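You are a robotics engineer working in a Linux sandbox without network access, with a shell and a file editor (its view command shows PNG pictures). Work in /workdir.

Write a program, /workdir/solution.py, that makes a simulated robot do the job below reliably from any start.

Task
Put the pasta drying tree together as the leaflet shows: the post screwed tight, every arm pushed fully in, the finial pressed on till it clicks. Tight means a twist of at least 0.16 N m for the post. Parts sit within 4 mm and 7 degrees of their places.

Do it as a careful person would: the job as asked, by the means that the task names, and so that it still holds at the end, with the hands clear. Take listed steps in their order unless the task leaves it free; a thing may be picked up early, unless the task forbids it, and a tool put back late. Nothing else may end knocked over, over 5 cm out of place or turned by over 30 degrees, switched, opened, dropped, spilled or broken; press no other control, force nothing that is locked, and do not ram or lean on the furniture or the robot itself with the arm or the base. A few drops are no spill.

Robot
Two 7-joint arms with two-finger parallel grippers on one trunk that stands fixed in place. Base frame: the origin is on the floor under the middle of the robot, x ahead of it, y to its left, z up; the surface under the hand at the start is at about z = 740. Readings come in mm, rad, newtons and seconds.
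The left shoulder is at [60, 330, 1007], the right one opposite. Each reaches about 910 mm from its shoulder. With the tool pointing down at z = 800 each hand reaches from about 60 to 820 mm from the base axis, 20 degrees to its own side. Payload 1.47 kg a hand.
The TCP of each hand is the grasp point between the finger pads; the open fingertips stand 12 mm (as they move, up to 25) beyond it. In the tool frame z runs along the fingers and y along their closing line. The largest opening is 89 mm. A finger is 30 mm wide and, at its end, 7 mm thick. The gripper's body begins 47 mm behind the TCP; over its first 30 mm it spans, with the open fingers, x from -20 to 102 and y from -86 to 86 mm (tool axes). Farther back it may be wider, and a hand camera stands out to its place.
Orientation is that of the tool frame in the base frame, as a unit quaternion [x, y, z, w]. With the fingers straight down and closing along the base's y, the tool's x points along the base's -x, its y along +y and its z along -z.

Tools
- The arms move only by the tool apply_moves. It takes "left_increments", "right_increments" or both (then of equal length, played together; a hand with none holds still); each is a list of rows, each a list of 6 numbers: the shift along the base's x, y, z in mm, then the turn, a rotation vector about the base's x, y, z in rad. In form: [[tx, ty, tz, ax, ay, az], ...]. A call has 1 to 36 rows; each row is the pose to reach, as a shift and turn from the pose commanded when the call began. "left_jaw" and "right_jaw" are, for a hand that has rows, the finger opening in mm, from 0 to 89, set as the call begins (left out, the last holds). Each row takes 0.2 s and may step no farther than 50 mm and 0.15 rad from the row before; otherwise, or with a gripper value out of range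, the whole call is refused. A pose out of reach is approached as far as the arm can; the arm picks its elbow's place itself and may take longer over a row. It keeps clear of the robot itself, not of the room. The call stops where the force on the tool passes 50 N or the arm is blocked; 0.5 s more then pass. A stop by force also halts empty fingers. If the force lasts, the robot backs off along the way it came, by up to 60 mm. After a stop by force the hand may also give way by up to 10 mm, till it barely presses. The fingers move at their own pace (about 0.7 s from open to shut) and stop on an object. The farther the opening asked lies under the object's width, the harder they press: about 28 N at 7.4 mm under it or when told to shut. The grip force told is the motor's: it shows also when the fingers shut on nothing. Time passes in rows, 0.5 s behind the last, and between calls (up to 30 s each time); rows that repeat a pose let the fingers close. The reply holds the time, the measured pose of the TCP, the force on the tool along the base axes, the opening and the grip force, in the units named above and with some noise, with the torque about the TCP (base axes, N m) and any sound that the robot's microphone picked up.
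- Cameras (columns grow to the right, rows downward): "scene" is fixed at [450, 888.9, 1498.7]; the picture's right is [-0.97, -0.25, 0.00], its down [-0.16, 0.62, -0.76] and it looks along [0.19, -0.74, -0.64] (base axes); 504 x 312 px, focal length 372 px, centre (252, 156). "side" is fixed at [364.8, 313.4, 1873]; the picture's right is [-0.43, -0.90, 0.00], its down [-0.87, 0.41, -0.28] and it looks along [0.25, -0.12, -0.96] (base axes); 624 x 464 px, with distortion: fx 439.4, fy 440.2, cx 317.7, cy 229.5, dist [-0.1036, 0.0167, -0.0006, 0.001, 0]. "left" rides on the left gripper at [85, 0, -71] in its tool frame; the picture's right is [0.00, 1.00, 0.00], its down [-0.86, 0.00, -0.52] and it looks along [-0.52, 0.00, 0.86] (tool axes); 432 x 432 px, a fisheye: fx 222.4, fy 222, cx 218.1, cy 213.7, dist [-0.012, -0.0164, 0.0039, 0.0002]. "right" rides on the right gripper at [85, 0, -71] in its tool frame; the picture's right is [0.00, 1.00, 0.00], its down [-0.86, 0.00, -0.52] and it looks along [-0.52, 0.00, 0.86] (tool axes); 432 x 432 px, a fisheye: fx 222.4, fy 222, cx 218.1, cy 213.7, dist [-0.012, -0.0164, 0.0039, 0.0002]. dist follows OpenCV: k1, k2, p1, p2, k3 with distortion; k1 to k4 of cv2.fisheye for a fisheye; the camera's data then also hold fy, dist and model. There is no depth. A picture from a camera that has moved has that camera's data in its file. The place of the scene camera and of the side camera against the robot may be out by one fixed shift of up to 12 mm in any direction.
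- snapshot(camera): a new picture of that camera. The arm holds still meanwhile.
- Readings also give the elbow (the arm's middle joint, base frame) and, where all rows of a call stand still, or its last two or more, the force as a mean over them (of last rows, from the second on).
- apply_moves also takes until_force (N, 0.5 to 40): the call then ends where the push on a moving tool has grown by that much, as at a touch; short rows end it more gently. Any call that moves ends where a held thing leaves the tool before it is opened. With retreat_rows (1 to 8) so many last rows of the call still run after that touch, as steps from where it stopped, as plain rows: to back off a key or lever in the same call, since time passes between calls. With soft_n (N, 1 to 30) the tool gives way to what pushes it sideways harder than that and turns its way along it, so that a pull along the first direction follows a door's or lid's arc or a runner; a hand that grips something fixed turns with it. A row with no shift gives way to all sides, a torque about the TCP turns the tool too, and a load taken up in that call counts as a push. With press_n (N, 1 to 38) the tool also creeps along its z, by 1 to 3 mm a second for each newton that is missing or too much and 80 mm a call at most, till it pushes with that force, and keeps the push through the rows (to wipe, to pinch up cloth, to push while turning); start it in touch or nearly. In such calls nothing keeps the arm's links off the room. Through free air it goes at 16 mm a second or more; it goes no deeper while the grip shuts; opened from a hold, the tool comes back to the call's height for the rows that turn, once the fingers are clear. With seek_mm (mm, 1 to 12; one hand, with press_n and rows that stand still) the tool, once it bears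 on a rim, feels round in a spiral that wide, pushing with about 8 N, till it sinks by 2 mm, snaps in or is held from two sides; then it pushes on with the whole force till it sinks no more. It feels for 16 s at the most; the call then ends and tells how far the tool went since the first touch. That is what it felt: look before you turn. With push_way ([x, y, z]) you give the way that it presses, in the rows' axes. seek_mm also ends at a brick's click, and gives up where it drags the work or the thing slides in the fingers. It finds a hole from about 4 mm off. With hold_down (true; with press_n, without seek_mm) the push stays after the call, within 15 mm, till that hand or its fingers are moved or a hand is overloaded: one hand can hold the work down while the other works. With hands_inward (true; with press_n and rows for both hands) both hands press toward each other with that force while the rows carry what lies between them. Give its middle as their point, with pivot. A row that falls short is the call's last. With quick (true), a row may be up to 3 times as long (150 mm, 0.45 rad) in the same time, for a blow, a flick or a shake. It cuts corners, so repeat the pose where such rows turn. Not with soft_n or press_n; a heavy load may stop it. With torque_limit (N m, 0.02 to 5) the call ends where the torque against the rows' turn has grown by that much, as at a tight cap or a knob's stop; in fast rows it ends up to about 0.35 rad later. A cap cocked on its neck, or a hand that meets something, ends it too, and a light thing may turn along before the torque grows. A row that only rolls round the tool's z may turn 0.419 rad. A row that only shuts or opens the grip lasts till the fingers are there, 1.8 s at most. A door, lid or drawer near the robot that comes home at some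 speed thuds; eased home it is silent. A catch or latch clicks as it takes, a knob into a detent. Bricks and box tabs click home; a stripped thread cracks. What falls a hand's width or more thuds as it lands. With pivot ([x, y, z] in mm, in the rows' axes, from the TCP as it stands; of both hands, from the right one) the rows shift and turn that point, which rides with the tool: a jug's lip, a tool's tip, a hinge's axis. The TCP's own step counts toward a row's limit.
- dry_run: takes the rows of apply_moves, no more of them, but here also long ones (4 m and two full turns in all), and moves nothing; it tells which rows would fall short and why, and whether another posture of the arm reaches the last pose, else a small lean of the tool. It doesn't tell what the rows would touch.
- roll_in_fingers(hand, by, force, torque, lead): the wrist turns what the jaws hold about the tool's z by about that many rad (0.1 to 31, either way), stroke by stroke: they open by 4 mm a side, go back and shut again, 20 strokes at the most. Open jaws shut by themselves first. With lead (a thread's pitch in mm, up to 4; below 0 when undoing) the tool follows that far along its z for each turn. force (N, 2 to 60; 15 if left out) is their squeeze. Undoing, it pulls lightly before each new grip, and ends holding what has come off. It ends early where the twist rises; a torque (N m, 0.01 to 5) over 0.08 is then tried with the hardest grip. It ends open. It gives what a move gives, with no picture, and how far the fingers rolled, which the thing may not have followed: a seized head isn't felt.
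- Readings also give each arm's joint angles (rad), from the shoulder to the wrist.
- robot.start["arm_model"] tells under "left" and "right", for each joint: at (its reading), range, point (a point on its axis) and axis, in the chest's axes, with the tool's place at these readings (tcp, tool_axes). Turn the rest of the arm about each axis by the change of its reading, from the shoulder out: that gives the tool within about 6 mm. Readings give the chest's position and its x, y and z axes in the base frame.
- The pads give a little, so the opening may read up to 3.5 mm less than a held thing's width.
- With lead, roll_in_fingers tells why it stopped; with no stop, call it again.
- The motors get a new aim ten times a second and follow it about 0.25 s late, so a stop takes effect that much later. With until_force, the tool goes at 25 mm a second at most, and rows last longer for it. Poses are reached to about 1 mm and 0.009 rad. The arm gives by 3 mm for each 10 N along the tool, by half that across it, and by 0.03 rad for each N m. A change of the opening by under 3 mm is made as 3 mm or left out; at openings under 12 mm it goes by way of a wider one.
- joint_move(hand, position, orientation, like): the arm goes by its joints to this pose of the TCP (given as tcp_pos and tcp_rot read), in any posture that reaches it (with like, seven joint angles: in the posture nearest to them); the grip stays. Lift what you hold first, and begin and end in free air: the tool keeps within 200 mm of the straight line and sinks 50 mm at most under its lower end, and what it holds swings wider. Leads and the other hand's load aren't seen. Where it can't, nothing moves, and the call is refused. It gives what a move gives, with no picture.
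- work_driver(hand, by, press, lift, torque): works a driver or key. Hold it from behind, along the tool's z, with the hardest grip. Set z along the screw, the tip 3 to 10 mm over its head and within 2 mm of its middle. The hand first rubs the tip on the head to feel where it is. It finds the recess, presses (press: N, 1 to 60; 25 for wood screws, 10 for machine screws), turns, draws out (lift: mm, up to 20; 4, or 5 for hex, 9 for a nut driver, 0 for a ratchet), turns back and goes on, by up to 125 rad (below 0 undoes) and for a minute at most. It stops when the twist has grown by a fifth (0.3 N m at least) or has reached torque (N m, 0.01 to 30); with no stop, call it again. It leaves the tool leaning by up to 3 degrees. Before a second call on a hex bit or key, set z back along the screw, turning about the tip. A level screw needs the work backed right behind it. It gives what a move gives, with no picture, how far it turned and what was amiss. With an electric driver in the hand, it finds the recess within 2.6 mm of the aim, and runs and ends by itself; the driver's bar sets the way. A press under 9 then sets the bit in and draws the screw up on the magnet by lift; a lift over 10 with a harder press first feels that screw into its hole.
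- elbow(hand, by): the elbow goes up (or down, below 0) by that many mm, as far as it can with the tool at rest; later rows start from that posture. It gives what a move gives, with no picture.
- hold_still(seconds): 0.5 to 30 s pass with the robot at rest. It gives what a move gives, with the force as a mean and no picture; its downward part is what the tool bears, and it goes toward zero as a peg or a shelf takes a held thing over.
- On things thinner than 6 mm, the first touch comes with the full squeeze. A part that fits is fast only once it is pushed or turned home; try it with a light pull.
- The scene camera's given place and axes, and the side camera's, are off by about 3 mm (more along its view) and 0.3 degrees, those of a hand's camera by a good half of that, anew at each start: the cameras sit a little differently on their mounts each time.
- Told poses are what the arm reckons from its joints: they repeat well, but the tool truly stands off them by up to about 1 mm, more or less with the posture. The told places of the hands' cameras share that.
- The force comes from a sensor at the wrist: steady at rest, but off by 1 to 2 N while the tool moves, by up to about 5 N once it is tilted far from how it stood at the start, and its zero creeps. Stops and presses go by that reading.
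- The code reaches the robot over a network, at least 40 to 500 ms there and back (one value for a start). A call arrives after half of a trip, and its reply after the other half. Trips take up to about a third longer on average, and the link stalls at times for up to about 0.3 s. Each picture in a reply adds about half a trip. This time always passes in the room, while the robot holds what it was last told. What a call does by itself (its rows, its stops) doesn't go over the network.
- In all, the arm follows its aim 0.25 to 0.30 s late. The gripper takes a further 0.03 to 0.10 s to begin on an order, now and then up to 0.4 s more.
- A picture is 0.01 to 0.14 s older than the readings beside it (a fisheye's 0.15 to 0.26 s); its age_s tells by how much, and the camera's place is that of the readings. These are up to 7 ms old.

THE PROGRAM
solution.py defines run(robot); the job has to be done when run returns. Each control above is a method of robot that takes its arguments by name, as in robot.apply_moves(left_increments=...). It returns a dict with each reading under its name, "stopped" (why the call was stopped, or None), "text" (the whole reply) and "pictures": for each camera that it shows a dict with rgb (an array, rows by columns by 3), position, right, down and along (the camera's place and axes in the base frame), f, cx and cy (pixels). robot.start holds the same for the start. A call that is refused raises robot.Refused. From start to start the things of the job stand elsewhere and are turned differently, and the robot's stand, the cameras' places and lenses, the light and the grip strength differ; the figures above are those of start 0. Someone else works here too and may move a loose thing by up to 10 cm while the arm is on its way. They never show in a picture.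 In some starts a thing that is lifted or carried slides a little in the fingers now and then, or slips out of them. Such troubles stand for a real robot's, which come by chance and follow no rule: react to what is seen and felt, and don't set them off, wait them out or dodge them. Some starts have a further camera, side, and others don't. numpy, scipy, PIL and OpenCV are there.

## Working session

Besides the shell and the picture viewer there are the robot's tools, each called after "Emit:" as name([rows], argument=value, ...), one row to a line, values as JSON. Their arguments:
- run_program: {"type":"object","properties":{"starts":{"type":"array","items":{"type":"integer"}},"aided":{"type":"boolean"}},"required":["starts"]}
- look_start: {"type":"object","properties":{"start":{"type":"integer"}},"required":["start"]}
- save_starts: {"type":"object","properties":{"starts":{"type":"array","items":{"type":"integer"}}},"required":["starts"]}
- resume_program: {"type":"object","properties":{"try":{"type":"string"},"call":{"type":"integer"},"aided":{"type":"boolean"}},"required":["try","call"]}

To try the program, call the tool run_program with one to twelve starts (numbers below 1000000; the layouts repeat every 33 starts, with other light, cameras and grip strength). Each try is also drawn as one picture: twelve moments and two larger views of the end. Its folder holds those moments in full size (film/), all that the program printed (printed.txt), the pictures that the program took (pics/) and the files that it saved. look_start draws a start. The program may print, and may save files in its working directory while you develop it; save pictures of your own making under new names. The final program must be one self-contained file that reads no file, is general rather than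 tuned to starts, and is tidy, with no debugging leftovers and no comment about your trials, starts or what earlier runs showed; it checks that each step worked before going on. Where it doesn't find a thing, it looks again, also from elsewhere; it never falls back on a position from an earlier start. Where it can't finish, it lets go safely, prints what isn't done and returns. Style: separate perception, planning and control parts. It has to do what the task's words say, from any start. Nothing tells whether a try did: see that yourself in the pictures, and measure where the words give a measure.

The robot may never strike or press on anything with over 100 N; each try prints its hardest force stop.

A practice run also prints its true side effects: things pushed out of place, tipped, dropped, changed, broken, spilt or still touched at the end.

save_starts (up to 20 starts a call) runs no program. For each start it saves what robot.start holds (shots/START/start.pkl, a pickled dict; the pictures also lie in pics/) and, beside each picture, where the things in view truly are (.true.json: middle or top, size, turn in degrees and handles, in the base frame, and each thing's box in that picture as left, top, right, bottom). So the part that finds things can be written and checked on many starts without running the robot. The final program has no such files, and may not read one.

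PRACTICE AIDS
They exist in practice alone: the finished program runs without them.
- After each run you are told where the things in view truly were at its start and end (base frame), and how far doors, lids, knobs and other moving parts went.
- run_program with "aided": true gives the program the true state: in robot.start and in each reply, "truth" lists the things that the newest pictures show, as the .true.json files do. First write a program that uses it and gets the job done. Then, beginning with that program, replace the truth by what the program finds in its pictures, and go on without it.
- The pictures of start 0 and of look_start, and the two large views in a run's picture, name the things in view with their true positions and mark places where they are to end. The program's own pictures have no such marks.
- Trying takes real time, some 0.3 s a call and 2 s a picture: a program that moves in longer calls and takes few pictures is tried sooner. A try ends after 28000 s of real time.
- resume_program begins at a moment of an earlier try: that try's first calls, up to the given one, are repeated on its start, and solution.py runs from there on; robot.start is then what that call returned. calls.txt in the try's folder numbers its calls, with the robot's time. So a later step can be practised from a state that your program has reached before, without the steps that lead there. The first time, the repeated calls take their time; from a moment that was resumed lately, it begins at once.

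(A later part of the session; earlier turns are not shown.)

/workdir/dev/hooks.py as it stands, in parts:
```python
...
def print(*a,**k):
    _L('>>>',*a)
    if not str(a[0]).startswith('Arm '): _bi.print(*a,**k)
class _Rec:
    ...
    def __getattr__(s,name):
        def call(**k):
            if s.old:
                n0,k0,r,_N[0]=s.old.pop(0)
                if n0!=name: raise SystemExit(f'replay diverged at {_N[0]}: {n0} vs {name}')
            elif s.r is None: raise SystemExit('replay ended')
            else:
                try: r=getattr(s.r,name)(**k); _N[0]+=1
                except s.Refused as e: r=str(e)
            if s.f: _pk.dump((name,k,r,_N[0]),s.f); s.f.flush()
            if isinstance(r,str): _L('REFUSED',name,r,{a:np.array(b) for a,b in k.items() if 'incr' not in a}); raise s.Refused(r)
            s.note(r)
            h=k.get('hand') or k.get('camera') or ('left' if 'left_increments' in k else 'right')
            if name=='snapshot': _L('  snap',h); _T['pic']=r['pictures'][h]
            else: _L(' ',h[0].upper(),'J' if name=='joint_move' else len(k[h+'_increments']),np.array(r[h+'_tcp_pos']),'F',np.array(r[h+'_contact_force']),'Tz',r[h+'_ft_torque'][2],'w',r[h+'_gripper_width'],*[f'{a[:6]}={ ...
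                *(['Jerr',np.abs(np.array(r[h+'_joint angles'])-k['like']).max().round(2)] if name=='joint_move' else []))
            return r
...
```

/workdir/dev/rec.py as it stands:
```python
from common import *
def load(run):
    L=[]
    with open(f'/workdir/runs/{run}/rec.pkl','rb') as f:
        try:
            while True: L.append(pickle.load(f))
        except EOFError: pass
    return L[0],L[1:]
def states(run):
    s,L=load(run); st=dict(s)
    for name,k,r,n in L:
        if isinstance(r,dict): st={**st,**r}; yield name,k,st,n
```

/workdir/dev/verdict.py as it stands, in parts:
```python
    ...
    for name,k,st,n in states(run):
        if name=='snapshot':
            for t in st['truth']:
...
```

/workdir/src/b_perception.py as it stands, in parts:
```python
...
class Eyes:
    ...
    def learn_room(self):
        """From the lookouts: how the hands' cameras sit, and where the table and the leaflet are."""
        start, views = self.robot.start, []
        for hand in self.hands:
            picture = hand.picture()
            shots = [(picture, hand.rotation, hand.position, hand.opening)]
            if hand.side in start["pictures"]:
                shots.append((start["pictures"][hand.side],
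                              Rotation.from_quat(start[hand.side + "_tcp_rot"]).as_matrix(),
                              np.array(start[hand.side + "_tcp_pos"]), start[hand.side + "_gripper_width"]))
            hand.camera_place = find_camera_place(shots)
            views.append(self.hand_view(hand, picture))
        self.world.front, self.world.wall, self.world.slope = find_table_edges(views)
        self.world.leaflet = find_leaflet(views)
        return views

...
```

```bash
cd /workdir/runs; for s in 62 63; do echo "--- $s"; grep -n -B14 -A3 "held up" 034_start$s/log.txt | cut -c1-200; done
```

```text
--- 62
618-[412 678]     fit finial share 0.66 moved [ 0.  -0.1 -0. ] turn 0.0 at [ 496.8   -5.  1067.6] ERR [ 0.7 -1.  -0.4]
619-[412 678]     fit finial share 0.59 moved [ 0.  -0.1  3.1] turn 0.0 at [ 496.8   -5.  1064.7] ERR [ 0.7 -1.  -3.3]
620-[412 678]     fit finial share 0.43 moved [-0.   0.   4.1] turn 0.0 at [ 496.7   -4.9 1059.7] ERR [ 0.7 -0.9 -8.3]
621-[412 678]     fit finial share 0.44 moved [ 0.  -0.  -2.2] turn 0.0 at [ 496.8   -5.  1047.4] ERR [  0.7  -1.  -20.6]
622-[412 678]     fit finial share 0.64 moved [0.8 0.4 0.7] turn 0.7 at [ 497.5   -4.5 1068.3] ERR [ 1.3 -0.6  0.3]
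623-[412 678]     fit head share 0.78 moved [-0.9  1.4  0. ] turn 0.0 at [534.   19.6 876. ] ERR [ 2.  -0.4  0. ]
624-[413 679]   R 3 [ 530.5   17.5 1108.4] F [ 0.8 -0.8 -1. ] Tz 0.04 w 31.2  
625-[414 684]   R 26 [ 530.1   17.5 1080.6] F [ 0.4 -0.1  0.7] Tz 0.01 w 31.2 until_=4 STOP stopped in row 19 (right hand): the force on the tool changed by as mu 
626-[414 684]     short 2.3 finial
627-[415 685]   R 5 [ 530.4   17.7 1080.1] F [-0.4 -0.4  8.9] Tz 0.02 w 31.2 press_=10  
628-[416 687]   R 5 [ 530.6   17.9 1080.1] F [-1.2 -1.3 13.5] Tz 0.02 w 31.2 press_=14  
629-[417 688]   R 5 [ 531.5   18.2 1080. ] F [-1.5 -1.2 17.3] Tz 0.01 w 31.2 press_=18  
630-[418 690]   R 1 [ 531.5   18.1 1080.2] F [ 0.6 -0.5 -0.3] Tz 0.03 w 50.4  
631-[419 691]   R 3 [ 527.8   15.8 1088. ] F [ 0.3 -0.4 -0.7] Tz 0.02 w 50.4  
632:[419 691] >>> Setback: the right hand was held up (out of reach).
633-[419 691] == take_stock
634-[420 693]   R 3 [ 527.2   15.6 1119.9] F [ 0.4 -0.5 -0.4] Tz 0.02 w 50.4  
635-[421 695]   R J [ 353.7 -290.6 1145.2] F [ 0.4 -0.3 -0.8] Tz 0.0 w 50.4   Jerr 0.01
--- 63
567-[382 615]     fit finial share 0.60 moved [ 0.1 -0.1  0. ] turn 0.0 at [ 460.2   39.3 1067.9] ERR [ 0.2  0.3 -0.1]
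568-[382 615]     fit finial share 0.00 moved [ 0.  -0.   4.5] turn 0.0 at [ 460.2   39.4 1066.4] ERR [ 0.2  0.3 -1.6]
569-[382 615]     fit finial share 0.00 moved [-0.  0. -0.] turn 0.0 at [ 460.1   39.5 1055.9] ERR [  0.1   0.4 -12.1]
570-[382 615]     fit finial share 0.00 moved [ 0.  -0.  -1.3] turn 0.0 at [ 460.1   39.5 1048.6] ERR [  0.1   0.4 -19.4]
571-[382 615]     fit finial share 0.57 moved [-0.1 -0.3  0.1] turn 0.1 at [ 460.1   39.2 1068. ] ERR [0.1 0.1 0. ]
572-[382 615]     fit head share 0.75 moved [0.3 0.5 0. ] turn 0.0 at [492.5  71.6 876. ] ERR [ 0.5 -0.4  0. ]
573-[383 617]   R 4 [ 488.5   68.1 1108.5] F [-0.6  0.5 -0.5] Tz -0.07 w 31.2  
574-[384 622]   R 26 [ 488.6   67.7 1081.1] F [-0.1  0.3  0.5] Tz -0.03 w 31.2 until_=4 STOP stopped in row 20 (right hand): the force on the tool changed by as mu 
575-[384 622]     short 1.8 finial
576-[385 623]   R 5 [ 488.9   67.9 1080.9] F [-1.2 -0.5  9.4] Tz -0.02 w 31.2 press_=10  
577-[386 625]   R 5 [ 488.8   68.  1080.7] F [-1.5 -1.  13.6] Tz -0.02 w 31.2 press_=14  
578-[387 626]   R 5 [ 489.2   68.3 1080.4] F [-1.6 -1.3 17.5] Tz 0.0 w 31.2 press_=18  
579-[388 628]   R 1 [ 489.    68.4 1079.5] F [0.  0.2 0.1] Tz -0.02 w 50.4  
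580-[389 629]   R 3 [ 483.8   63.  1088.6] F [-0.2  0.   0. ] Tz -0.02 w 50.4  
581:[389 629] >>> Setback: the right hand was held up (out of reach).
582-[389 629] == take_stock
583-[390 630]   R 3 [ 481.9   60.9 1119.2] F [-0.1  0.6  0.3] Tz -0.04 w 50.4  
584-[391 632]   R J [ 353.7 -290.4 1145. ] F [-0.2  0.7  0. ] Tz -0.07 w 50.4   Jerr 0.01
```

```bash
cd /workdir/dev; cat > show.py <<'E'
import sys
from rec import *
np.set_printoptions(precision=2,suppress=True,linewidth=200)
a,b=map(int,sys.argv[2:4])
for name,k,st,n in states(sys.argv[1]):
    if a<=n<=b and name!='snapshot':
        h=k.get('hand') or ('left' if 'left_increments' in k else 'right')
        print(n,name,np.array(k.get(h+'_increments',[[0]])[-1]),{x:y for x,y in k.items() if 'incr' not in x and name!='joint_move'},np.array(st[h+'_tcp_pos']),np.array(st[h+'_joint angles']))
        if len(sys.argv)>4: print('    ',st['text'][:int(sys.argv[4])].replace('\n',' | '))
E
python3 show.py 034_start62 415 420 420; python3 show.py 034_start63 387 390 300; for s in 61 64; do grep -n -A8 "short.*finial" ../runs/034_start$s/log.txt | tail -9 | cut -c1-150; done
```

```text
415 apply_moves [0. 0. 0. 0. 0. 0.] {'press_n': 10, 'push_way': [-0.0, -0.0, -1.0]} [ 530.4   17.7 1080.1] [ 0.55  0.15  0.1   1.61 -0.05  1.12  0.15]
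     clock: 685.3 | left_tcp_pos: [353.5, 290.8, 1145.1] | left_tcp_rot: [0.963, 0.002, 0.268, 0.0] | left_contact_force: [0.2, -0.6, -1.2] | left_mean force: [0.2, -0.57, -1.23] | left_ft_torque: [0.07, -0.06, 0.04] | left_gripper_width: 0.0 | left_finger_force: 22.6 | left_joint angles: [0.185, -1.038, 0.012, 2.492, -0.096, 1.157, 0.211] | left_elbow: [-162.0, 371.1, 1201.1] | right_tcp_pos: [530.4, 17.7, 1080.1] | right_tcp_rot: [0.957, 0.2
416 apply_moves [0. 0. 0. 0. 0. 0.] {'press_n': 14, 'push_way': [-0.0, -0.0, -1.0]} [ 530.6   17.9 1080.1] [ 0.55  0.15  0.1   1.61 -0.05  1.11  0.15]
     clock: 686.9 | left_tcp_pos: [353.3, 290.8, 1145.1] | left_tcp_rot: [0.963, 0.002, 0.268, 0.0] | left_contact_force: [0.2, -0.5, -1.3] | left_mean force: [0.18, -0.58, -1.23] | left_ft_torque: [0.06, -0.07, 0.04] | left_gripper_width: 0.0 | left_finger_force: 22.4 | left_joint angles: [0.185, -1.038, 0.012, 2.492, -0.096, 1.157, 0.211] | left_elbow: [-162.0, 371.1, 1201.1] | right_tcp_pos: [530.6, 17.9, 1080.1] | right_tcp_rot: [0.957, 0.
417 apply_moves [0. 0. 0. 0. 0. 0.] {'press_n': 18, 'push_way': [-0.0, -0.0, -1.0]} [ 531.5   18.2 1080. ] [ 0.55  0.15  0.1   1.62 -0.06  1.1   0.15]
     clock: 688.5 | left_tcp_pos: [353.3, 290.8, 1145.1] | left_tcp_rot: [0.963, 0.002, 0.268, 0.0] | left_contact_force: [0.2, -0.5, -1.2] | left_mean force: [0.17, -0.59, -1.24] | left_ft_torque: [0.06, -0.07, 0.04] | left_gripper_width: 0.0 | left_finger_force: 22.6 | left_joint angles: [0.185, -1.038, 0.012, 2.492, -0.096, 1.157, 0.211] | left_elbow: [-162.0, 371.1, 1201.1] | right_tcp_pos: [531.5, 18.2, 1080.0] | right_tcp_rot: [0.957, 0.
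418 apply_moves [0. 0. 0. 0. 0. 0.] {'right_jaw': 50.0} [ 531.5   18.1 1080.2] [ 0.55  0.15  0.11  1.62 -0.06  1.1   0.15]
     clock: 690.2 | left_tcp_pos: [353.6, 290.9, 1145.0] | left_tcp_rot: [0.963, 0.002, 0.268, 0.0] | left_contact_force: [0.1, -0.8, -0.9] | left_mean force: [0.06, -0.73, -0.96] | left_ft_torque: [0.09, -0.06, 0.06] | left_gripper_width: 0.0 | left_finger_force: 22.4 | left_joint angles: [0.185, -1.038, 0.012, 2.492, -0.096, 1.157, 0.211] | left_elbow: [-162.0, 371.1, 1201.1] | right_tcp_pos: [531.5, 18.1, 1080.2] | right_tcp_rot: [0.957, 0.
419 apply_moves [-2.78 -1.5  23.86  0.    0.    0.  ] {} [ 527.8   15.8 1088. ] [ 0.55  0.15  0.11  1.59 -0.05  1.15  0.14]
     clock: 691.4 | left_tcp_pos: [353.6, 290.9, 1145.0] | left_tcp_rot: [0.963, 0.002, 0.268, 0.0] | left_contact_force: [0.0, -0.7, -1.0] | left_ft_torque: [0.08, -0.06, 0.05] | left_gripper_width: 0.0 | left_finger_force: 22.9 | left_joint angles: [0.185, -1.038, 0.012, 2.492, -0.096, 1.157, 0.211] | left_elbow: [-162.0, 371.1, 1201.1] | right_tcp_pos: [527.8, 15.8, 1088.0] | right_tcp_rot: [0.958, 0.257, 0.121, -0.035] | right_contact_forc
420 apply_moves [-0.93 -0.27 32.1   0.01 -0.02 -0.  ] {} [ 527.2   15.6 1119.9] [ 0.55  0.15  0.11  1.51 -0.06  1.22  0.15]
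     clock: 692.6 | left_tcp_pos: [353.7, 290.8, 1145.0] | left_tcp_rot: [0.964, 0.001, 0.267, 0.0] | left_contact_force: [0.1, -0.8, -1.1] | left_ft_torque: [0.1, -0.06, 0.06] | left_gripper_width: 0.0 | left_finger_force: 22.5 | left_joint angles: [0.185, -1.038, 0.012, 2.492, -0.096, 1.157, 0.211] | left_elbow: [-162.0, 371.1, 1201.1] | right_tcp_pos: [527.2, 15.6, 1119.9] | right_tcp_rot: [0.957, 0.257, 0.132, -0.032] | right_contact_force
387 apply_moves [0. 0. 0. 0. 0. 0.] {'press_n': 18, 'push_way': [-0.0, -0.0, -1.0]} [ 489.2   68.3 1080.4] [ 0.71 -0.03  0.04  1.97  0.04  0.65 -0.06]
     clock: 626.4 | left_tcp_pos: [353.4, 290.1, 1145.3] | left_tcp_rot: [0.963, 0.0, 0.269, -0.001] | left_contact_force: [1.2, -0.5, 0.5] | left_mean force: [0.96, -0.28, 0.6] | left_ft_torque: [0.08, 0.17, 0.06] | left_gripper_width: 0.0 | left_finger_force: 21.1 | left_joint angles: [0.19, -1.038, 0.012, 2.492, -0.0
388 apply_moves [0. 0. 0. 0. 0. 0.] {'right_jaw': 50.0} [ 489.    68.4 1079.5] [ 0.7  -0.03  0.04  1.97  0.04  0.65 -0.06]
     clock: 627.9 | left_tcp_pos: [353.8, 290.2, 1145.2] | left_tcp_rot: [0.963, 0.0, 0.269, -0.001] | left_contact_force: [1.1, -0.4, 0.7] | left_mean force: [0.93, -0.22, 0.72] | left_ft_torque: [0.06, 0.17, 0.04] | left_gripper_width: 0.0 | left_finger_force: 21.1 | left_joint angles: [0.19, -1.038, 0.012, 2.492, -0.
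389 apply_moves [-4.31 -4.61 24.66  0.    0.    0.  ] {} [ 483.8   63.  1088.6] [ 0.7  -0.04  0.04  1.95  0.03  0.71 -0.06]
     clock: 629.1 | left_tcp_pos: [353.8, 290.2, 1145.2] | left_tcp_rot: [0.963, 0.0, 0.269, -0.001] | left_contact_force: [0.9, -0.3, 0.7] | left_ft_torque: [0.04, 0.14, 0.03] | left_gripper_width: 0.0 | left_finger_force: 20.7 | left_joint angles: [0.19, -1.038, 0.012, 2.492, -0.099, 1.155, 0.211] | left_elbow: [-161.
390 apply_moves [-2.12 -2.22 31.4   0.02 -0.02 -0.  ] {} [ 481.9   60.9 1119.2] [ 0.7  -0.07  0.04  1.9   0.04  0.76 -0.06]
     clock: 630.3 | left_tcp_pos: [353.8, 290.2, 1145.2] | left_tcp_rot: [0.963, 0.0, 0.269, -0.001] | left_contact_force: [1.1, -0.1, 0.5] | left_ft_torque: [0.01, 0.16, 0.01] | left_gripper_width: 0.0 | left_finger_force: 21.2 | left_joint angles: [0.19, -1.038, 0.012, 2.492, -0.099, 1.155, 0.211] | left_elbow: [-161.
551:[365 654]     short 1.5 finial
552-[366 655]   R 5 [ 505.8   28.3 1081.2] F [-0.8 -1.6 10.7] Tz 0.03 w 31.6 press_=10  
553-[367 657]   R 5 [ 505.4   28.1 1080.1] F [-0.7 -1.3 12.8] Tz 0.04 w 31.6 press_=14  HEARD snap
554-[367 657] >>> The finial has clicked.
555-[368 659]   R 1 [ 505.3   27.9 1079.9] F [ 0.6 -0.5 -0.3] Tz 0.02 w 49.6  
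556-[369 660]   R 3 [ 507.5   21.9 1094. ] F [ 0.5 -0.3 -0.4] Tz 0.01 w 49.6  
557-[370 662]   R 2 [ 508.1   18.7 1109.7] F [ 0.4 -0.4 -0.4] Tz 0.0 w 49.6  
558-[370 662] == look_over
559-[371 663]   R 1 [ 508.2   18.7 1109.6] F [ 0.3 -0.4 -0.4] Tz -0.01 w 0.0  
621:[409 701]     short 2.0 finial
622-[410 702]   R 5 [ 493.8  -83.8 1080.3] F [-1.8 -1.  10. ] Tz -0.01 w 31.1 press_=10  
623-[411 704]   R 5 [ 494.5  -83.8 1080. ] F [-1.7 -0.8 13.7] Tz 0.0 w 31.1 press_=14  
624-[412 706]   R 5 [ 494.4  -83.9 1078.8] F [-1.9 -0.8 17.8] Tz 0.0 w 31.1 press_=18  HEARD snap
625-[412 706] >>> The finial has clicked.
626-[413 707]   R 1 [ 494.3  -84.  1078.7] F [-0.2  0.  -0.2] Tz -0.02 w 50.0  
627-[414 709]   R 3 [ 492.7  -87.  1089.6] F [ 0.  -0.2  0.2] Tz 0.0 w 50.0  
628-[415 710]   R 3 [ 493.   -89.1 1118.4] F [-0.4  0.3 -0.4] Tz -0.03 w 50.0  
629-[415 710] == look_over
```

```bash
cd /workdir/runs; echo "--- 70"; grep -n -B62 -A22 "does not go into" 034_start70/log.txt | cut -c1-175 | sed 's/STOP stopped in row.*/STOP/'
```

```text
--- 70
147-[100 187]   R J [ 612.1 -354.9  843.2] F [0.5 0.  0.2] Tz 0.01 w 59.9   Jerr 0.0
148-[101 188]   R 1 [ 612.1 -354.7  843.2] F [0.5 0.  0.2] Tz 0.02 w 28.1  
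149-[102 189]   R 2 [ 613.3 -348.9  827.5] F [0.3 0.2 0.3] Tz -0.01 w 28.1  
150-[103 189]   snap right
151-[103 189]     fit arm share 1.00 moved [-0.6  1.8  0. ] turn 0.3 at [ 606.  -372.3  760. ] ERR [-0.2  0.6  0. ]
152-[104 190]   R 2 [ 613.2 -347.3  827.7] F [0.1 0.  0. ] Tz -0.02 w 28.1  
153-[105 194]   R 16 [ 618.5 -326.9  777.2] F [ 0.4 -0.1  0.1] Tz 0.0 w 28.1 until_=4  
154-[106 196]   R 1 [ 618.5 -326.9  777.3] F [ 0.3 -0.2  0.2] Tz -0.01 w 11.5  
155-[107 197]   R 2 [ 618.4 -327.4  795. ] F [ 0.4 -0.3  0.2] Tz 0.01 w 11.5  
156-[108 198]   R 4 [ 611.8 -355.4  843.2] F [ 0.3 -0.2  0.1] Tz 0.0 w 11.5  
157-[109 201]   R J [ 560.6 -248.9  927.7] F [ 0.2 -0.3  0. ] Tz -0.02 w 11.5   Jerr 0.02
158-[110 204]   L J [ 501.5   55.  1082.8] F [ 0.2  0.  -0.3] Tz 0.0 w 0.0   Jerr 0.05
159-[111 205]   L 1 [ 501.3   55.4 1082.9] F [ 0.2  0.1 -0.3] Tz -0.01 w 62.2  
160-[112 205]   snap left
161-[112 205]     fit base share 1.00 moved [ 0.3 -1.5  0. ] turn 0.0 at [501.7  53.7 740. ] ERR [-0.3 -0.3  0. ]
162-[112 205]     fit head share 0.85 moved [0.2 1.2 0. ] turn 0.0 at [501.9  54.9 876. ] ERR [-0.1  0.9  0. ]
163-[113 206]   L 2 [ 501.7   54.2 1082.8] F [ 0.3  0.  -0.2] Tz -0.01 w 62.2  
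164-[114 209]   L 10 [ 502.1   55.  1041.9] F [ 0.2 -0.1 -0.1] Tz 0.0 w 62.2 until_=4  
165-[115 211]   R 7 [ 539.1 -141.3  953.7] F [0.2 0.  0. ] Tz -0.01 w 11.5  
166-[116 211]   snap right
167-[116 211]     fit head share 0.87 moved [-1.1 -0.2  0. ] turn 0.0 at [500.8  54.7 876. ] ERR [-1.2  0.7  0. ]
168-[116 211]     pattern 265 margin 1.40 [262.0]
169-[117 214]   R 7 [ 561.2 -247.4  928.4] F [ 0.2 -0.1 -0.1] Tz 0.0 w 11.5  
170-[118 214]   snap left
171-[118 214]     fit head share 0.93 moved [1.2 0.2 0. ] turn 0.0 at [502.   54.8 876. ] ERR [0.  0.8 0. ]
172-[119 216]   L 2 [ 502.1   55.  1042.1] F [0.1 0.  0.1] Tz 0.0 w 62.2  
173-[120 216]   L 2 [ 502.1   55.  1042.1] F [ 0.2 -0.2 -0.3] Tz 0.0 w 62.2  
174-[121 218]   L 1 [ 502.    55.  1042.1] F [ 0.2 -0.1 -0.3] Tz 0.0 w 42.2  
175-[122 219]   L 3 [ 501.7   54.7 1042.1] F [-0.5 -0.4 -0.1] Tz -0.01 w 42.2  
176-[123 220]   L 1 [ 502.1   54.9 1042.1] F [-1.1  0.3  4.2] Tz -0.01 w 42.2  
177-[124 222]   R 7 [ 536.5 -119.8  929.1] F [ 0.2 -0.3 -0.2] Tz -0.02 w 11.5  
178-[125 224]   R 4 [530.3 -88.2 928.6] F [ 0.2 -0.3 -0.2] Tz -0.02 w 11.5  
179-[126 224]   snap right
180-[126 224]     fit head share 0.85 moved [-0.7 -0.1  0. ] turn 0.0 at [501.3  54.7 876. ] ERR [-0.7  0.7  0. ]
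181-[126 224]     fit arm share 0.00 moved [ 0.1  0.  -0. ] turn 0.0 at [508.3  22.5 911. ] ERR [-0.1  1.   3.2]
182-[126 224]     hole 0 turn -2.6 rise 0.6 share 1.00
183-[127 225]   R 2 [522.8 -89.6 928.9] F [ 0.  -0.1 -0.3] Tz -0.04 w 11.5  
184-[128 228]   R 28 [521.3 -76.8 929. ] F [ 0.4 -0.8 -0.1] Tz -0.02 w 11.5 until_=5 STOP
185-[128 228]     short 29.1 arm
186-[129 229]   R 2 [522.6 -88.  929. ] F [ 0.3 -0.1 -0.2] Tz 0.0 w 11.5  
187-[130 229]   snap right
188-[130 229]     fit head share 0.97 moved [0.1 0.  0. ] turn 0.0 at [501.4  54.7 876. ] ERR [-0.6 -0.3  0. ]
189-[130 229]     fit arm share 0.00 moved [ 0.1 -1.5 -8. ] turn 4.0 at [506.1  21.3 903.7] ERR [-0.  -0.6  1.4]
190-[130 229]     hole 0 turn 0.0 rise 0.7 share 1.00
191-[131 230]   R 2 [522.6 -88.1 928.9] F [ 0.3 -0.1 -0.3] Tz -0.01 w 11.5  
192-[132 233]   R 28 [521.  -76.9 929.8] F [ 0.  -0.9  0. ] Tz -0.01 w 11.5 until_=5 STOP
193-[132 233]     short 30.1 arm
194-[133 234]   R 2 [521.4 -81.1 928.4] F [ 0.1 -0.1 -0.1] Tz -0.04 w 11.5  
195-[134 237]   R 26 [521.3 -77.1 928.8] F [ 0.2 -1.2  0.1] Tz 0.0 w 11.5 until_=5 STOP
196-[134 237]     short 29.9 arm
197-[135 238]   R 2 [521.5 -80.4 929.9] F [ 0.2  0.1 -0.4] Tz -0.02 w 11.5  
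198-[136 240]   R 26 [521.4 -76.  929.8] F [ 0.  -1.1 -0.3] Tz -0.01 w 11.5 until_=5 STOP
199-[136 240]     short 29.6 arm
200-[137 242]   R 3 [521.5 -81.4 929.6] F [ 0.2 -0.1 -0.1] Tz -0.02 w 11.5  
201-[138 244]   R 26 [521.  -77.4 929.6] F [-0.1 -0.9 -0.1] Tz -0.02 w 11.5 until_=5 STOP
202-[138 244]     short 29.8 arm
203-[139 245]   R 3 [521.6 -79.2 929.8] F [ 0.  -0.1 -0.3] Tz -0.04 w 11.5  
204-[140 248]   R 26 [520.7 -74.6 930.2] F [ 0.3 -0.1 -0.3] Tz -0.01 w 11.5 until_=5 STOP
205-[140 248]     short 28.6 arm
206-[141 249]   R 3 [521.8 -82.3 928.4] F [ 0.1  0.  -0.1] Tz -0.03 w 11.5  
207-[142 252]   R 26 [521.2 -76.4 928.5] F [ 0.3 -1.  -0.2] Tz -0.05 w 11.5 until_=5 STOP
208-[142 252]     short 28.4 arm
209:[142 252] >>> Setback: the arm does not go into its hole.
210-[142 252] == take_stock
211-[143 253]   L 1 [ 502.4   55.7 1042.1] F [ 0.  -0.4 -0.3] Tz 0.0 w 59.9  
212-[144 254]   L 3 [ 500.9   55.2 1082.9] F [ 0.1 -0.4 -0.2] Tz -0.01 w 59.9  
213-[145 255]   R 2 [523.1 -89.5 928.8] F [ 0.  -0.1 -0.2] Tz -0.04 w 11.5  
214-[146 258]   R 9 [ 561.  -247.5  928.2] F [ 0.   0.  -0.3] Tz -0.04 w 11.5  
215-[147 261]   L J [ 353.9  290.6 1144.9] F [-0.1  0.  -0.6] Tz 0.0 w 59.9   Jerr 0.01
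216-[148 261]   snap left
217-[149 261]   snap right
218-[149 261] == fit_arm
219-[150 263]   R J [ 561.4 -248.3  928.1] F [ 0.2 -0.1  0. ] Tz -0.03 w 11.5   Jerr 0.02
220-[151 266]   L J [ 500.8   54.2 1082.2] F [ 0.2 -0.1 -0.4] Tz -0.01 w 59.9   Jerr 0.08
221-[152 266]   snap left
222-[152 266]     fit base share 1.00 moved [0.8 0.6 0. ] turn 0.0 at [502.2  55.3 740. ] ERR [ 0.2 -0.7  0. ]
223-[152 266]     fit head share 0.87 moved [-0.3  1.8  0. ] turn 0.0 at [501.9  57.1 876. ] ERR [-0.1  0.1  0. ]
224-[153 267]   L 2 [ 501.8   57.4 1082.4] F [ 0.3 -0.2 -0.3] Tz 0.0 w 59.9  
225-[154 270]   L 10 [ 502.2   57.2 1042. ] F [ 0.3 -0.3  0. ] Tz 0.0 w 59.9 until_=4  
226-[155 270]   snap left
227-[155 270]     fit head share 0.91 moved [ 0.2 -0.1  0. ] turn 0.0 at [502.1  57.  876. ] ERR [0.1 0.  0. ]
228-[156 271]   L 2 [ 502.2   57.1 1042.2] F [ 0.2 -0.4  0. ] Tz 0.01 w 59.9  
229-[157 272]   L 2 [ 502.2   57.1 1042.2] F [ 0.1 -0.5 -0.2] Tz 0.0 w 59.9  
230-[158 274]   L 1 [ 502.2   57.1 1042.2] F [ 0.2 -0.4  0. ] Tz 0.0 w 42.2  
231-[159 275]   L 2 [ 502.2   57.1 1042.2] F [ 0.2 -0.3  0.1] Tz 0.0 w 42.2  
```

```bash
cd /workdir/runs; echo "--- 71"; grep -n -B34 -A40 "does not go all the way" 034_start71/log.txt | cut -c1-175 | sed 's/STOP stopped in row.*/STOP/'
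```

```text
--- 71
132-[93 195]   L J [419.2 -25.6 973.6] F [0.2 0.2 0.2] Tz 0.01 w 0.0   Jerr 0.08
133-[94 196]   L 1 [420.4 -26.  973.7] F [ 0.4 -0.3  0.1] Tz 0.0 w 66.0  
134-[95 198]   L 2 [420.6 -25.9 951. ] F [ 0.4  0.  -0.2] Tz 0.01 w 66.0  
135-[96 198]   snap left
136-[96 198]     fit head share 0.67 moved [-0.4 -0.2  0. ] turn 0.0 at [419.9 -26.3 740. ] ERR [0.9 0.7 0. ]
137-[96 198]     find head 826 | 1.37 [419.9 -26.3] ERR [0.9 0.7 0. ]
138-[97 200]   L 2 [420.6 -25.9 951.2] F [ 0.3  0.  -0.1] Tz 0.01 w 66.0  
139-[98 204]   L 16 [419.7 -26.  893.4] F [ 0.4 -0.2 -0.1] Tz 0.0 w 66.0 until_=4  
140-[99 205]   L 1 [419.6 -26.  893.5] F [ 0.3 -0.2  0. ] Tz 0.0 w 41.6  
141-[100 207]   L 2 [419.5 -26.5 911.2] F [ 0.6  0.  -1.1] Tz 0.0 w 41.6  
142-[101 208]   L 4 [420.2 -26.  973.3] F [ 0.6 -0.3 -1.1] Tz -0.01 w 41.6  
143-[102 210]   L J [ 494.3  -22.7 1100.6] F [ 0.8  0.  -1.2] Tz 0.0 w 41.6   Jerr 0.0
144-[103 212]   L J [ 552.6   -0.6 1082.2] F [ 0.5  0.2 -1.1] Tz 0.0 w 41.6   Jerr 0.01
145-[104 212]   snap left
146-[104 212]     fit base share 1.00 moved [0.3 1.3 0. ] turn 0.0 at [553.4   1.3 740. ] ERR [0.4 0.3 0. ]
147-[105 214]   L 2 [ 553.6    1.3 1082.5] F [ 0.5  0.  -1. ] Tz 0.0 w 41.6  
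148-[106 216]   L 2 [ 553.6    1.2 1081.5] F [ 0.6  0.  -1.1] Tz 0.0 w 41.6  
149-[107 216]   snap left
150-[107 216]     fit head share 0.85 moved [-0.1  0.1 -0.1] turn 0.0 at [553.7   1.  927.9] ERR [ 0.6  0.2 -0.1]
151-[107 216]     fit head share 0.85 moved [-0.1  0.1  5.8] turn 0.0 at [553.7   1.  927.8] ERR [ 0.6  0.2 -0.2]
152-[107 216]     fit head share 0.69 moved [-0.1  0.1  5.2] turn 0.0 at [553.7   1.  921.2] ERR [ 0.6  0.2 -6.8]
153-[107 216]     fit head share 0.64 moved [-0.1  0.1  0.4] turn 0.0 at [553.7   1.  910.4] ERR [  0.6   0.2 -17.6]
154-[107 216]     fit head share 0.80 moved [-0.2 -0.1  2.8] turn 0.5 at [553.5   0.9 930.8] ERR [-0.  -0.5  2.8]
155-[107 216]     fit base share 1.00 moved [ 0.  -0.1  0. ] turn 0.0 at [553.4   1.1 740. ] ERR [0.4 0.1 0. ]
156-[108 218]   L 2 [ 554.2    2.1 1081.4] F [ 0.8 -0.1 -1.1] Tz 0.0 w 41.6  
157-[109 223]   L 31 [ 554.2    1.6 1029.7] F [ 0.7 -0.2  0.1] Tz 0.01 w 41.6 until_=4 STOP
158-[109 223]     short 3.0 head
159-[110 225]   L 5 [ 554.3    1.1 1029.5] F [-1.6  0.2 10.3] Tz 0.03 w 41.6 press_=12  
160-[111 225]   snap left
161-[111 225]     fit head share 0.71 moved [-0.4  0.4 -0. ] turn 0.0 at [554.1   0.6 878.8] ERR [-0.6 -0.4  2.8]
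162-[111 225]     fit head share 0.69 moved [-0.4  0.4  4.4] turn 0.0 at [554.1   0.6 877.2] ERR [-0.6 -0.4  1.2]
163-[111 225]     fit head share 0.68 moved [-0.4  0.4  0.9] turn 0.0 at [554.2   0.6 867.8] ERR [-0.5 -0.4 -8.2]
164-[111 225]     fit head share 0.68 moved [-0.4  0.4  6.8] turn 0.0 at [554.2   0.6 867.6] ERR [-0.5 -0.4 -8.4]
165-[111 225]     fit head share 0.76 moved [-0.5  0.9  2.3] turn 0.4 at [554.    1.1 881.1] ERR [-0.8 -0.6  5.1]
166:[111 225] >>> Setback: the head does not go all the way down.
167-[111 225] == take_stock
168-[112 227]   L 4 [ 554.     2.3 1073.5] F [ 0.3  0.2 -0.8] Tz 0.0 w 41.6  
169-[113 228]   L 2 [ 552.9    0.5 1082.1] F [ 0.5 -0.2 -0.9] Tz 0.0 w 41.6  
170-[114 228]   snap left
171-[115 228]   snap right
172-[115 228] == fit_head
173-[116 231]   L J [ 554.6    2.2 1076.8] F [ 0.1 -0.3 -0.9] Tz 0.0 w 41.6   Jerr 0.0
174-[117 231]   snap left
175-[117 231]     fit base share 1.00 moved [-0.4 -0.   0. ] turn 0.0 at [553.1   1.1 740. ] ERR [0.1 0.1 0. ]
176-[118 233]   L 2 [ 554.7    2.2 1076.6] F [ 0.1 -0.1 -1.1] Tz 0.0 w 41.6  
177-[119 234]   L 2 [ 554.7    2.3 1076.6] F [-0.1 -0.3 -1.1] Tz 0.0 w 41.6  
178-[120 234]   snap left
179-[120 234]     fit head share 0.71 moved [ 0.2 -0.2 -0.1] turn 0.0 at [553.8   1.  928.1] ERR [-0.5 -0.   5.1]
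180-[120 234]     fit head share 0.80 moved [ 0.3 -0.3  2.9] turn 0.0 at [553.8   1.  925.2] ERR [-0.4 -0.1  2.2]
181-[120 234]     fit head share 0.83 moved [ 0.2 -0.3  5.3] turn 0.0 at [553.8   1.  921.5] ERR [-0.4 -0.  -1.5]
182-[120 234]     fit head share 0.63 moved [ 0.3 -0.3  3.8] turn 0.0 at [553.8   1.  914. ] ERR [-0.4 -0.  -9. ]
183-[120 234]     fit head share 0.80 moved [-0.3 -1.1  2.6] turn 0.3 at [553.3   0.2 924.1] ERR [-0.9 -0.4  1.1]
184-[120 234]     fit base share 1.00 moved [0.2 0.1 0. ] turn 0.0 at [553.3   1.3 740. ] ERR [0.3 0.3 0. ]
185-[121 236]   L 2 [ 554.7    2.2 1076.6] F [ 0.  -0.3 -1. ] Tz 0.0 w 41.6  
186-[122 241]   L 30 [ 554.4    2.5 1029.9] F [ 0.4 -0.5  0.6] Tz 0.0 w 41.6 until_=4 STOP
187-[122 241]     short 1.4 head
188-[123 242]   L 1 [ 554.4    2.6 1029.9] F [ 0.4 -0.5  0.3] Tz 0.0 w 60.0  
189-[124 244]   L 3 [ 555.     3.5 1070.8] F [ 0.2 -0.2  0. ] Tz -0.01 w 60.0  
190-[125 245]   L 3 [ 554.7    3.5 1097.9] F [ 0.7 -0.2  0.1] Tz 0.0 w 60.0  
191-[125 245] == fit_arm
192-[125 245] GRASP left arm [521.9 317.7 760. ] tilt 45 drop 11 sense 1 cost 0.5
193-[126 251]   L J [ 599.1  400.3 1246.9] F [ 0.4 -0.5 -0.2] Tz 0.08 w 60.0   Jerr 0.02
194-[127 253]   L J [505.4 259.7 843.3] F [ 0.3 -0.8  0. ] Tz 0.06 w 60.0   Jerr 0.01
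195-[128 254]   L 1 [505.4 259.8 843.3] F [ 0.1 -1.   0.2] Tz 0.04 w 28.0  
196-[129 256]   L 2 [506.4 266.3 827.3] F [ 0.3 -0.7  0.2] Tz 0.06 w 28.0  
197-[130 256]   snap left
198-[130 256]     fit arm share 1.00 moved [-1.4  0.2  0. ] turn 0.2 at [498.2 241.1 760. ] ERR [-0.4  0.9  0. ]
199-[131 257]   L 2 [505.7 266.8 827.5] F [ 0.5 -1.   0.1] Tz 0.09 w 28.0  
200-[132 261]   L 16 [511.2 286.1 777.5] F [ 0.5 -0.7  0.2] Tz 0.08 w 28.0 until_=4  
201-[133 263]   L 1 [511.2 285.9 776.6] F [ 0.7 -0.7  0.2] Tz 0.09 w 11.6  
202-[134 264]   L 2 [511.2 286.4 794.7] F [ 0.2 -1.  -0.2] Tz 0.05 w 11.6  
203-[135 265]   L 4 [504.5 259.2 843.3] F [ 0.2 -0.7 -0.2] Tz 0.04 w 11.6  
204-[136 270]   L J [391.6 276.4 919.9] F [ 0.6  0.1 -0.6] Tz -0.01 w 11.6   Jerr 0.01
205-[137 273]   L J [416.5 278.6 928. ] F [ 0.8 -0.1 -0.3] Tz -0.07 w 11.6   Jerr 0.01
206-[138 276]   R J [ 553.1    1.4 1082.9] F [-0.3  0.1  0.3] Tz -0.01 w 0.0   Jerr 0.06
```

```bash
cd /workdir/runs; sed -n 232,330p 034_start70/log.txt | cut -c1-150 | sed 's/STOP stopped in row.*/STOP/' | grep -v "  L \|snap"; cd ../dev; cat replay.py; python3 - <<'E'
from rec import *
for name,k,st,n in states('034_start70'):
    if name=='snapshot' and n in (103,116,126,130,149,164,168):
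        print(n,[ (t['centre'],t.get('yaw'),t.get('size')) for t in st['truth'] if 'arm' in t['name'] and t['centre'][2]>800])
E
```

```text
[161 278]   R 7 [ 535.7 -118.8  928.3] F [ 0.  -0.4 -0.2] Tz -0.05 w 11.5  
[162 279]   R 4 [530.2 -86.1 928.8] F [ 0.2 -0.2 -0.2] Tz -0.02 w 11.5  
[163 279]     fit head share 0.91 moved [-0.6 -0.1  0. ] turn 0.0 at [501.5  56.9 876. ] ERR [-0.5  0.9  0. ]
[163 279]     fit arm share 0.00 moved [ 0.5 -3.7 -0.3] turn 0.1 at [508.9  21.4 911.8] ERR [ 1.4 -3.1  2.9]
[163 279]     hole 0 turn -0.4 rise 0.8 share 1.00
[164 280]   R 2 [528.6 -86.8 928.3] F [ 0.  -0.2 -0.2] Tz -0.05 w 11.5  
[165 283]   R 28 [526.5 -75.  928.7] F [ 0.3 -1.1 -0.7] Tz -0.04 w 11.5 until_=5 STOP
[165 283]     short 30.0 arm
[166 284]   R 2 [527.7 -87.2 927.9] F [ 0.2 -0.2 -0.2] Tz -0.02 w 11.5  
[167 284]     fit head share 0.94 moved [-0.1 -0.   0. ] turn 0.0 at [501.4  56.9 876. ] ERR [-1.6 -0.1  0. ]
[167 284]     fit arm share 0.92 moved [-0.1 -1.  -5.4] turn 2.7 at [506.8  23.2 905.8] ERR [ 0.6 -0.3  1.5]
[167 284]     hole 0 turn -0.0 rise 0.4 share 1.00
[168 286]   R 2 [528.1 -88.7 928.8] F [ 0.  -0.2 -0.5] Tz -0.04 w 11.5  
[169 291]   R 28 [520.7 -46.6 928.6] F [ 0.1 -1.2 -0.3] Tz -0.04 w 11.5 until_=5 STOP
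[169 291]     short 1.1 arm
[170 293]   R 5 [521.5 -46.1 929. ] F [-0.6 -7.6  1.7] Tz 0.1 w 11.5 press_=7  
[171 294]   R 1 [521.3 -46.5 928.9] F [-0.1 -0.4 -0.3] Tz -0.06 w 29.6  
[172 296]   R 3 [522.8 -55.3 960.6] F [ 0.1 -0.2 -0.3] Tz -0.03 w 29.6  
[173 297]   R 6 [ 456.7 -134.8  975.4] F [-0.1 -0.1 -0.2] Tz -0.06 w 29.6  
[174 297]     fit arm share 1.00 moved [0.2 0.  0. ] turn 0.3 at [499.9  65.8 911.5] ERR [-0.   0.2 -1.1]
[174 297]     arm 0 -1.5
[174 297] >>> Arm 1 is in its hole.
[174 297] == fit_arm
[174 297] GRASP right arm [ 543.4 -273.3  760. ] tilt 45 drop 11 sense 1 cost 0.6
[175 300]   R J [ 527.8 -330.3  843.4] F [ 0.3 -0.2  0. ] Tz 0.0 w 29.6   Jerr 0.01
[176 302]   R 2 [ 529.3 -325.3  827.8] F [ 0.2 -0.2  0. ] Tz -0.01 w 29.6  
[177 302]     fit arm share 0.99 moved [-1.   1.5  0. ] turn 0.3 at [ 520.9 -348.9  760. ] ERR [-0.2  0.   0. ]
[178 303]   R 2 [ 528.4 -323.   827.6] F [ 0.4 -0.3  0. ] Tz 0.0 w 29.6  
[179 307]   R 16 [ 534.2 -303.8  777.6] F [ 0.2 -0.2 -0.1] Tz -0.02 w 29.6 until_=4  
[180 308]   R 1 [ 533.9 -303.8  777.4] F [ 0.1 -0.2 -0.1] Tz -0.02 w 11.5  
[181 310]   R 2 [ 533.6 -304.   795.3] F [ 0.1 -0.3  0. ] Tz -0.03 w 0.0 STOP
[181 310] >>> Setback: the arm slipped out of the fingers.
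[181 310] == take_stock
[184 313]   R 1 [ 533.6 -303.9  795.2] F [ 0.1 -0.2  0.1] Tz -0.02 w 30.0  
[185 315]   R 4 [ 527.3 -331.3  843.3] F [ 0.2 -0.2 -0.1] Tz -0.02 w 30.0  
[187 322]   R J [ 354.2 -290.3 1145.5] F [ 0.  -0.1 -0.3] Tz 0.01 w 30.0   Jerr 0.01
[189 322]     find arm 760 | 1.95 [ 541.9 -272.7] ERR [-0.1  1.3  0. ] | 0.79 [332.6 531. ] ERR [-143.4  181.     0. ]
[189 322]     find arm 746 | 1.79 [ 546.2 -274. ] ERR [  4.2  -0.  -14. ] | 0.84 [331.2 534.7] ERR [-144.8  184.7  -14. ]
[189 322]     find arm 772 | 1.75 [ 538.9 -270.6] ERR [-3.1  3.4 12. ] | 0.85 [333.9 394.2] ERR [-142.1   44.2   12. ]
[189 322]     armpattern 280 was 281 [0.2]
[189 322] == inspect
[190 326]   R J [ 507.1 -289.   825. ] F [-0.2 -0.4 -0.3] Tz -0.04 w 30.0   Jerr 0.03
[192 328]   R J [ 613.4 -318.9  825.7] F [-0.2 -0.3 -0.5] Tz -0.04 w 30.0   Jerr 0.02
[193 328]     fit arm share 1.00 moved [-1.1 -0.5  0. ] turn 0.4 at [ 519.6 -350.3  760. ] ERR [-0.7  0.7  0. ]
[193 328]     fit arm share 0.97 moved [-4.4  0.9 13.3] turn 0.2 at [ 519.7 -350.8  759.3] ERR [-0.7  0.2 -0.4]
[193 328]     fit arm share 0.97 moved [-2.2  0.2  6.3] turn 0.2 at [ 519.7 -350.8  759.3] ERR [-0.7  0.2 -0.4]
[193 328]     fit arm share 0.97 moved [ 0.1 -0.4 -0.7] turn 0.2 at [ 519.7 -350.8  759.3] ERR [-0.7  0.2 -0.4]
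[193 328]     fit arm share 0.97 moved [ 2.3 -1.1 -7.7] turn 0.2 at [ 519.7 -350.8  759.3] ERR [-0.7  0.2 -0.4]
[193 328]     fit arm share 0.97 moved [  4.6  -1.7 -14.7] turn 0.2 at [ 519.7 -350.8  759.3] ERR [-0.7  0.2 -0.4]
[193 328]     fit arm share 0.40 moved [-3.1 -9.1  1.6] turn 1.0 at [ 509.7 -357.5  782.6] ERR [-10.2  -6.7  21.4]
[193 328]     triangulated arm [ 541.3 -273.8  760. ] [27.  96.3  0. ] ERR [-0.7  0.2  0. ]
[193 328] == fit_arm
[193 328] GRASP right arm [ 585.6 -285.3  760. ] tilt 45 drop 11 sense 1 cost 0.4
[194 335]   R J [ 568.8 -343.1  843. ] F [ 0.1 -0.3 -0.3] Tz -0.01 w 30.0   Jerr 0.0
[195 336]   R 2 [ 571.2 -337.   827. ] F [ 0.  -0.3  0. ] Tz -0.03 w 30.0  
[196 336]     fit arm share 1.00 moved [-0.9  1.9  0. ] turn 0.1 at [ 563.2 -360.5  760. ] ERR [-0.1  0.5  0. ]
[197 337]   R 2 [ 570.2 -334.8  827.2] F [-0.1 -0.1  0. ] Tz -0.04 w 30.0  
[198 341]   R 16 [ 575.8 -315.5  777.4] F [ 0.  -0.4  0. ] Tz -0.02 w 30.0 until_=4  
[199 342]   R 1 [ 575.8 -315.5  777.5] F [ 0.1 -0.4  0.1] Tz -0.02 w 11.5  
[200 343]   R 2 [ 575.4 -315.3  795.1] F [ 0.  -0.4 -0.3] Tz -0.03 w 11.5  
[201 345]   R 4 [ 569.6 -343.6  843.3] F [ 0.1 -0.2 -0.2] Tz -0.03 w 11.5  
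[202 348]   R J [ 561.1 -248.2  944.4] F [-0.1 -0.3 -0.5] Tz -0.06 w 11.5   Jerr 0.0
[204 351]     fit base share 1.00 moved [ 0.5 -1.3  0. ] turn 0.0 at [501.9  55.6 740. ] ERR [-0.1 -0.4  0. ]
[204 351]     fit head share 0.87 moved [-0.2  1.7  0. ] turn 0.0 at [501.8  57.3 876. ] ERR [-1.2  0.3  0. ]
[207 355]     fit head share 0.91 moved [0.4 0.  0. ] turn 0.0 at [502.2  57.3 876. ] ERR [-0.8  0.3  0. ]
[216 370]   R 7 [ 536.3 -119.   944.7] F [ 0.  -0.3 -0.4] Tz -0.05 w 11.5  
[217 372]   R 4 [529.9 -86.9 945. ] F [ 0.1 -0.5 -0.6] Tz -0.04 w 11.5  
[218 372]     fit head share 0.90 moved [-1.2 -0.2  0. ] turn 0.0 at [501.  57. 876.] ERR [-1.  0.  0.]
[218 372]     fit arm share 1.00 moved [-0.7 -0.9 -0.1] turn 0.3 at [507.5  23.4 927.7] ERR [-0.8 -0.  -0.5]
[218 372]     hole 1 turn 0.4 rise 0.2 share 0.91
[219 373]   R 2 [529.8 -86.8 945.1] F [ 0.  -0.4 -0.6] Tz -0.04 w 11.5  
[220 378]   R 28 [522.5 -45.1 945. ] F [ 0.5 -1.2 -0.7] Tz -0.05 w 11.5 until_=5 STOP
# python3 replay.py RUN n1 n2 ... : replays with the run's own solution.py and draws the fits made after those calls
import sys,types,cv2,numpy as np
from common import overlay,sheet
run=sys.argv[1]; want=[int(a) for a in sys.argv[2:] if a.isdigit()]; opt=dict(a.split('=') for a in sys.argv[2:] if '=' in a)
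src=open(f'/workdir/runs/{run}/solution.py').read().split('exec(compile(open("/workdir/dev/hooks.py")')[0]
M=types.ModuleType('M'); sys.modules['M']=M; exec(compile(src,'sol','exec'),M.__dict__); exec(compile(open('/workdir/dev/hooks.py').read(),'hooks','exec'),M.__dict__)
M._T['logfile']='/tmp/replay.log'; ims=[]; keep=[]
def show(n,views,shape,pose,r):
    if n in want and (shape.name==opt.get('shape',shape.name)) and not M._quiet[0]:
        v=views[0]; rgb=M._T['pic']['rgb']*(0.45+0.55*v.clear[...,None]); keep.append((n,v,shape,pose,r))
        ims.append(overlay(rgb,v,[(shape,r[0],(0,255,0)),(shape,pose,(255,0,255))],int(opt.get('size',200)),int(opt.get('sc',2)),at=r[0].point(float(opt['at'])) if 'at' in opt else None))
M._T['show']=show
job=None
try:
    job=M.Job(M._Rec(None,run,max(want))); job.work()
except SystemExit as e: print(e)
if ims: sheet(ims,int(opt.get('nc',4)))
103 []
116 [([533.0, -110.0, 936.0], -79.0, [160.0, 12.0, 12.0])]
126 [([524.0, -57.0, 908.0], -79.0, [160.0, 12.0, 12.0])]
130 [([518.0, -57.0, 908.0], -81.0, [160.0, 12.0, 12.0])]
149 [([555.0, -216.0, 906.0], -79.0, [160.0, 12.0, 12.0])]
```

```bash
cd /workdir/dev; python3 replay.py 034_start70 126 130 163 167 shape=arm at=10 size=140 sc=3; python3 - <<'E'
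from rec import *
for name,k,st,n in states('034_start70'):
    if name=='snapshot' and n in (116,126,130,149,163,167):
        print(n,[t for t in st['truth'] if 'arm' in t['name'] and t['centre'][2]>800], st['right_tcp_pos'])
E
```

```text
The post is tight, at 0.43 N m.
Setback: the arm does not go into its hole.
replay ended
116 [{'name': 'dowel arm', 'centre': [533.0, -110.0, 936.0], 'size': [160.0, 12.0, 12.0], 'yaw': -79.0, 'tilt': 0, 'foot_top_z': [930.0, 942.0]}] [539.1, -141.3, 953.7]
126 [{'name': 'dowel arm', 'centre': [524.0, -57.0, 908.0], 'size': [160.0, 12.0, 12.0], 'yaw': -79.0, 'tilt': 5, 'foot_top_z': [896.0, 920.0]}] [530.3, -88.2, 928.6]
130 [{'name': 'dowel arm', 'centre': [518.0, -57.0, 908.0], 'size': [160.0, 12.0, 12.0], 'yaw': -81.0, 'tilt': 5, 'foot_top_z': [896.0, 921.0]}] [522.6, -88.0, 929.0]
149 [{'name': 'dowel arm', 'centre': [555.0, -216.0, 906.0], 'size': [160.0, 12.0, 12.0], 'yaw': -79.0, 'tilt': 6, 'foot_top_z': [892.0, 921.0]}] [560.9, -247.2, 928.3]
163 [{'name': 'dowel arm', 'centre': [523.0, -54.0, 909.0], 'size': [160.0, 12.0, 12.0], 'yaw': -79.0, 'tilt': 2, 'foot_top_z': [900.0, 918.0]}] [530.2, -86.1, 928.8]
167 [{'name': 'dowel arm', 'centre': [521.0, -55.0, 908.0], 'size': [160.0, 12.0, 12.0], 'yaw': -79.0, 'tilt': 2, 'foot_top_z': [899.0, 918.0]}] [527.7, -87.2, 927.9]
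```

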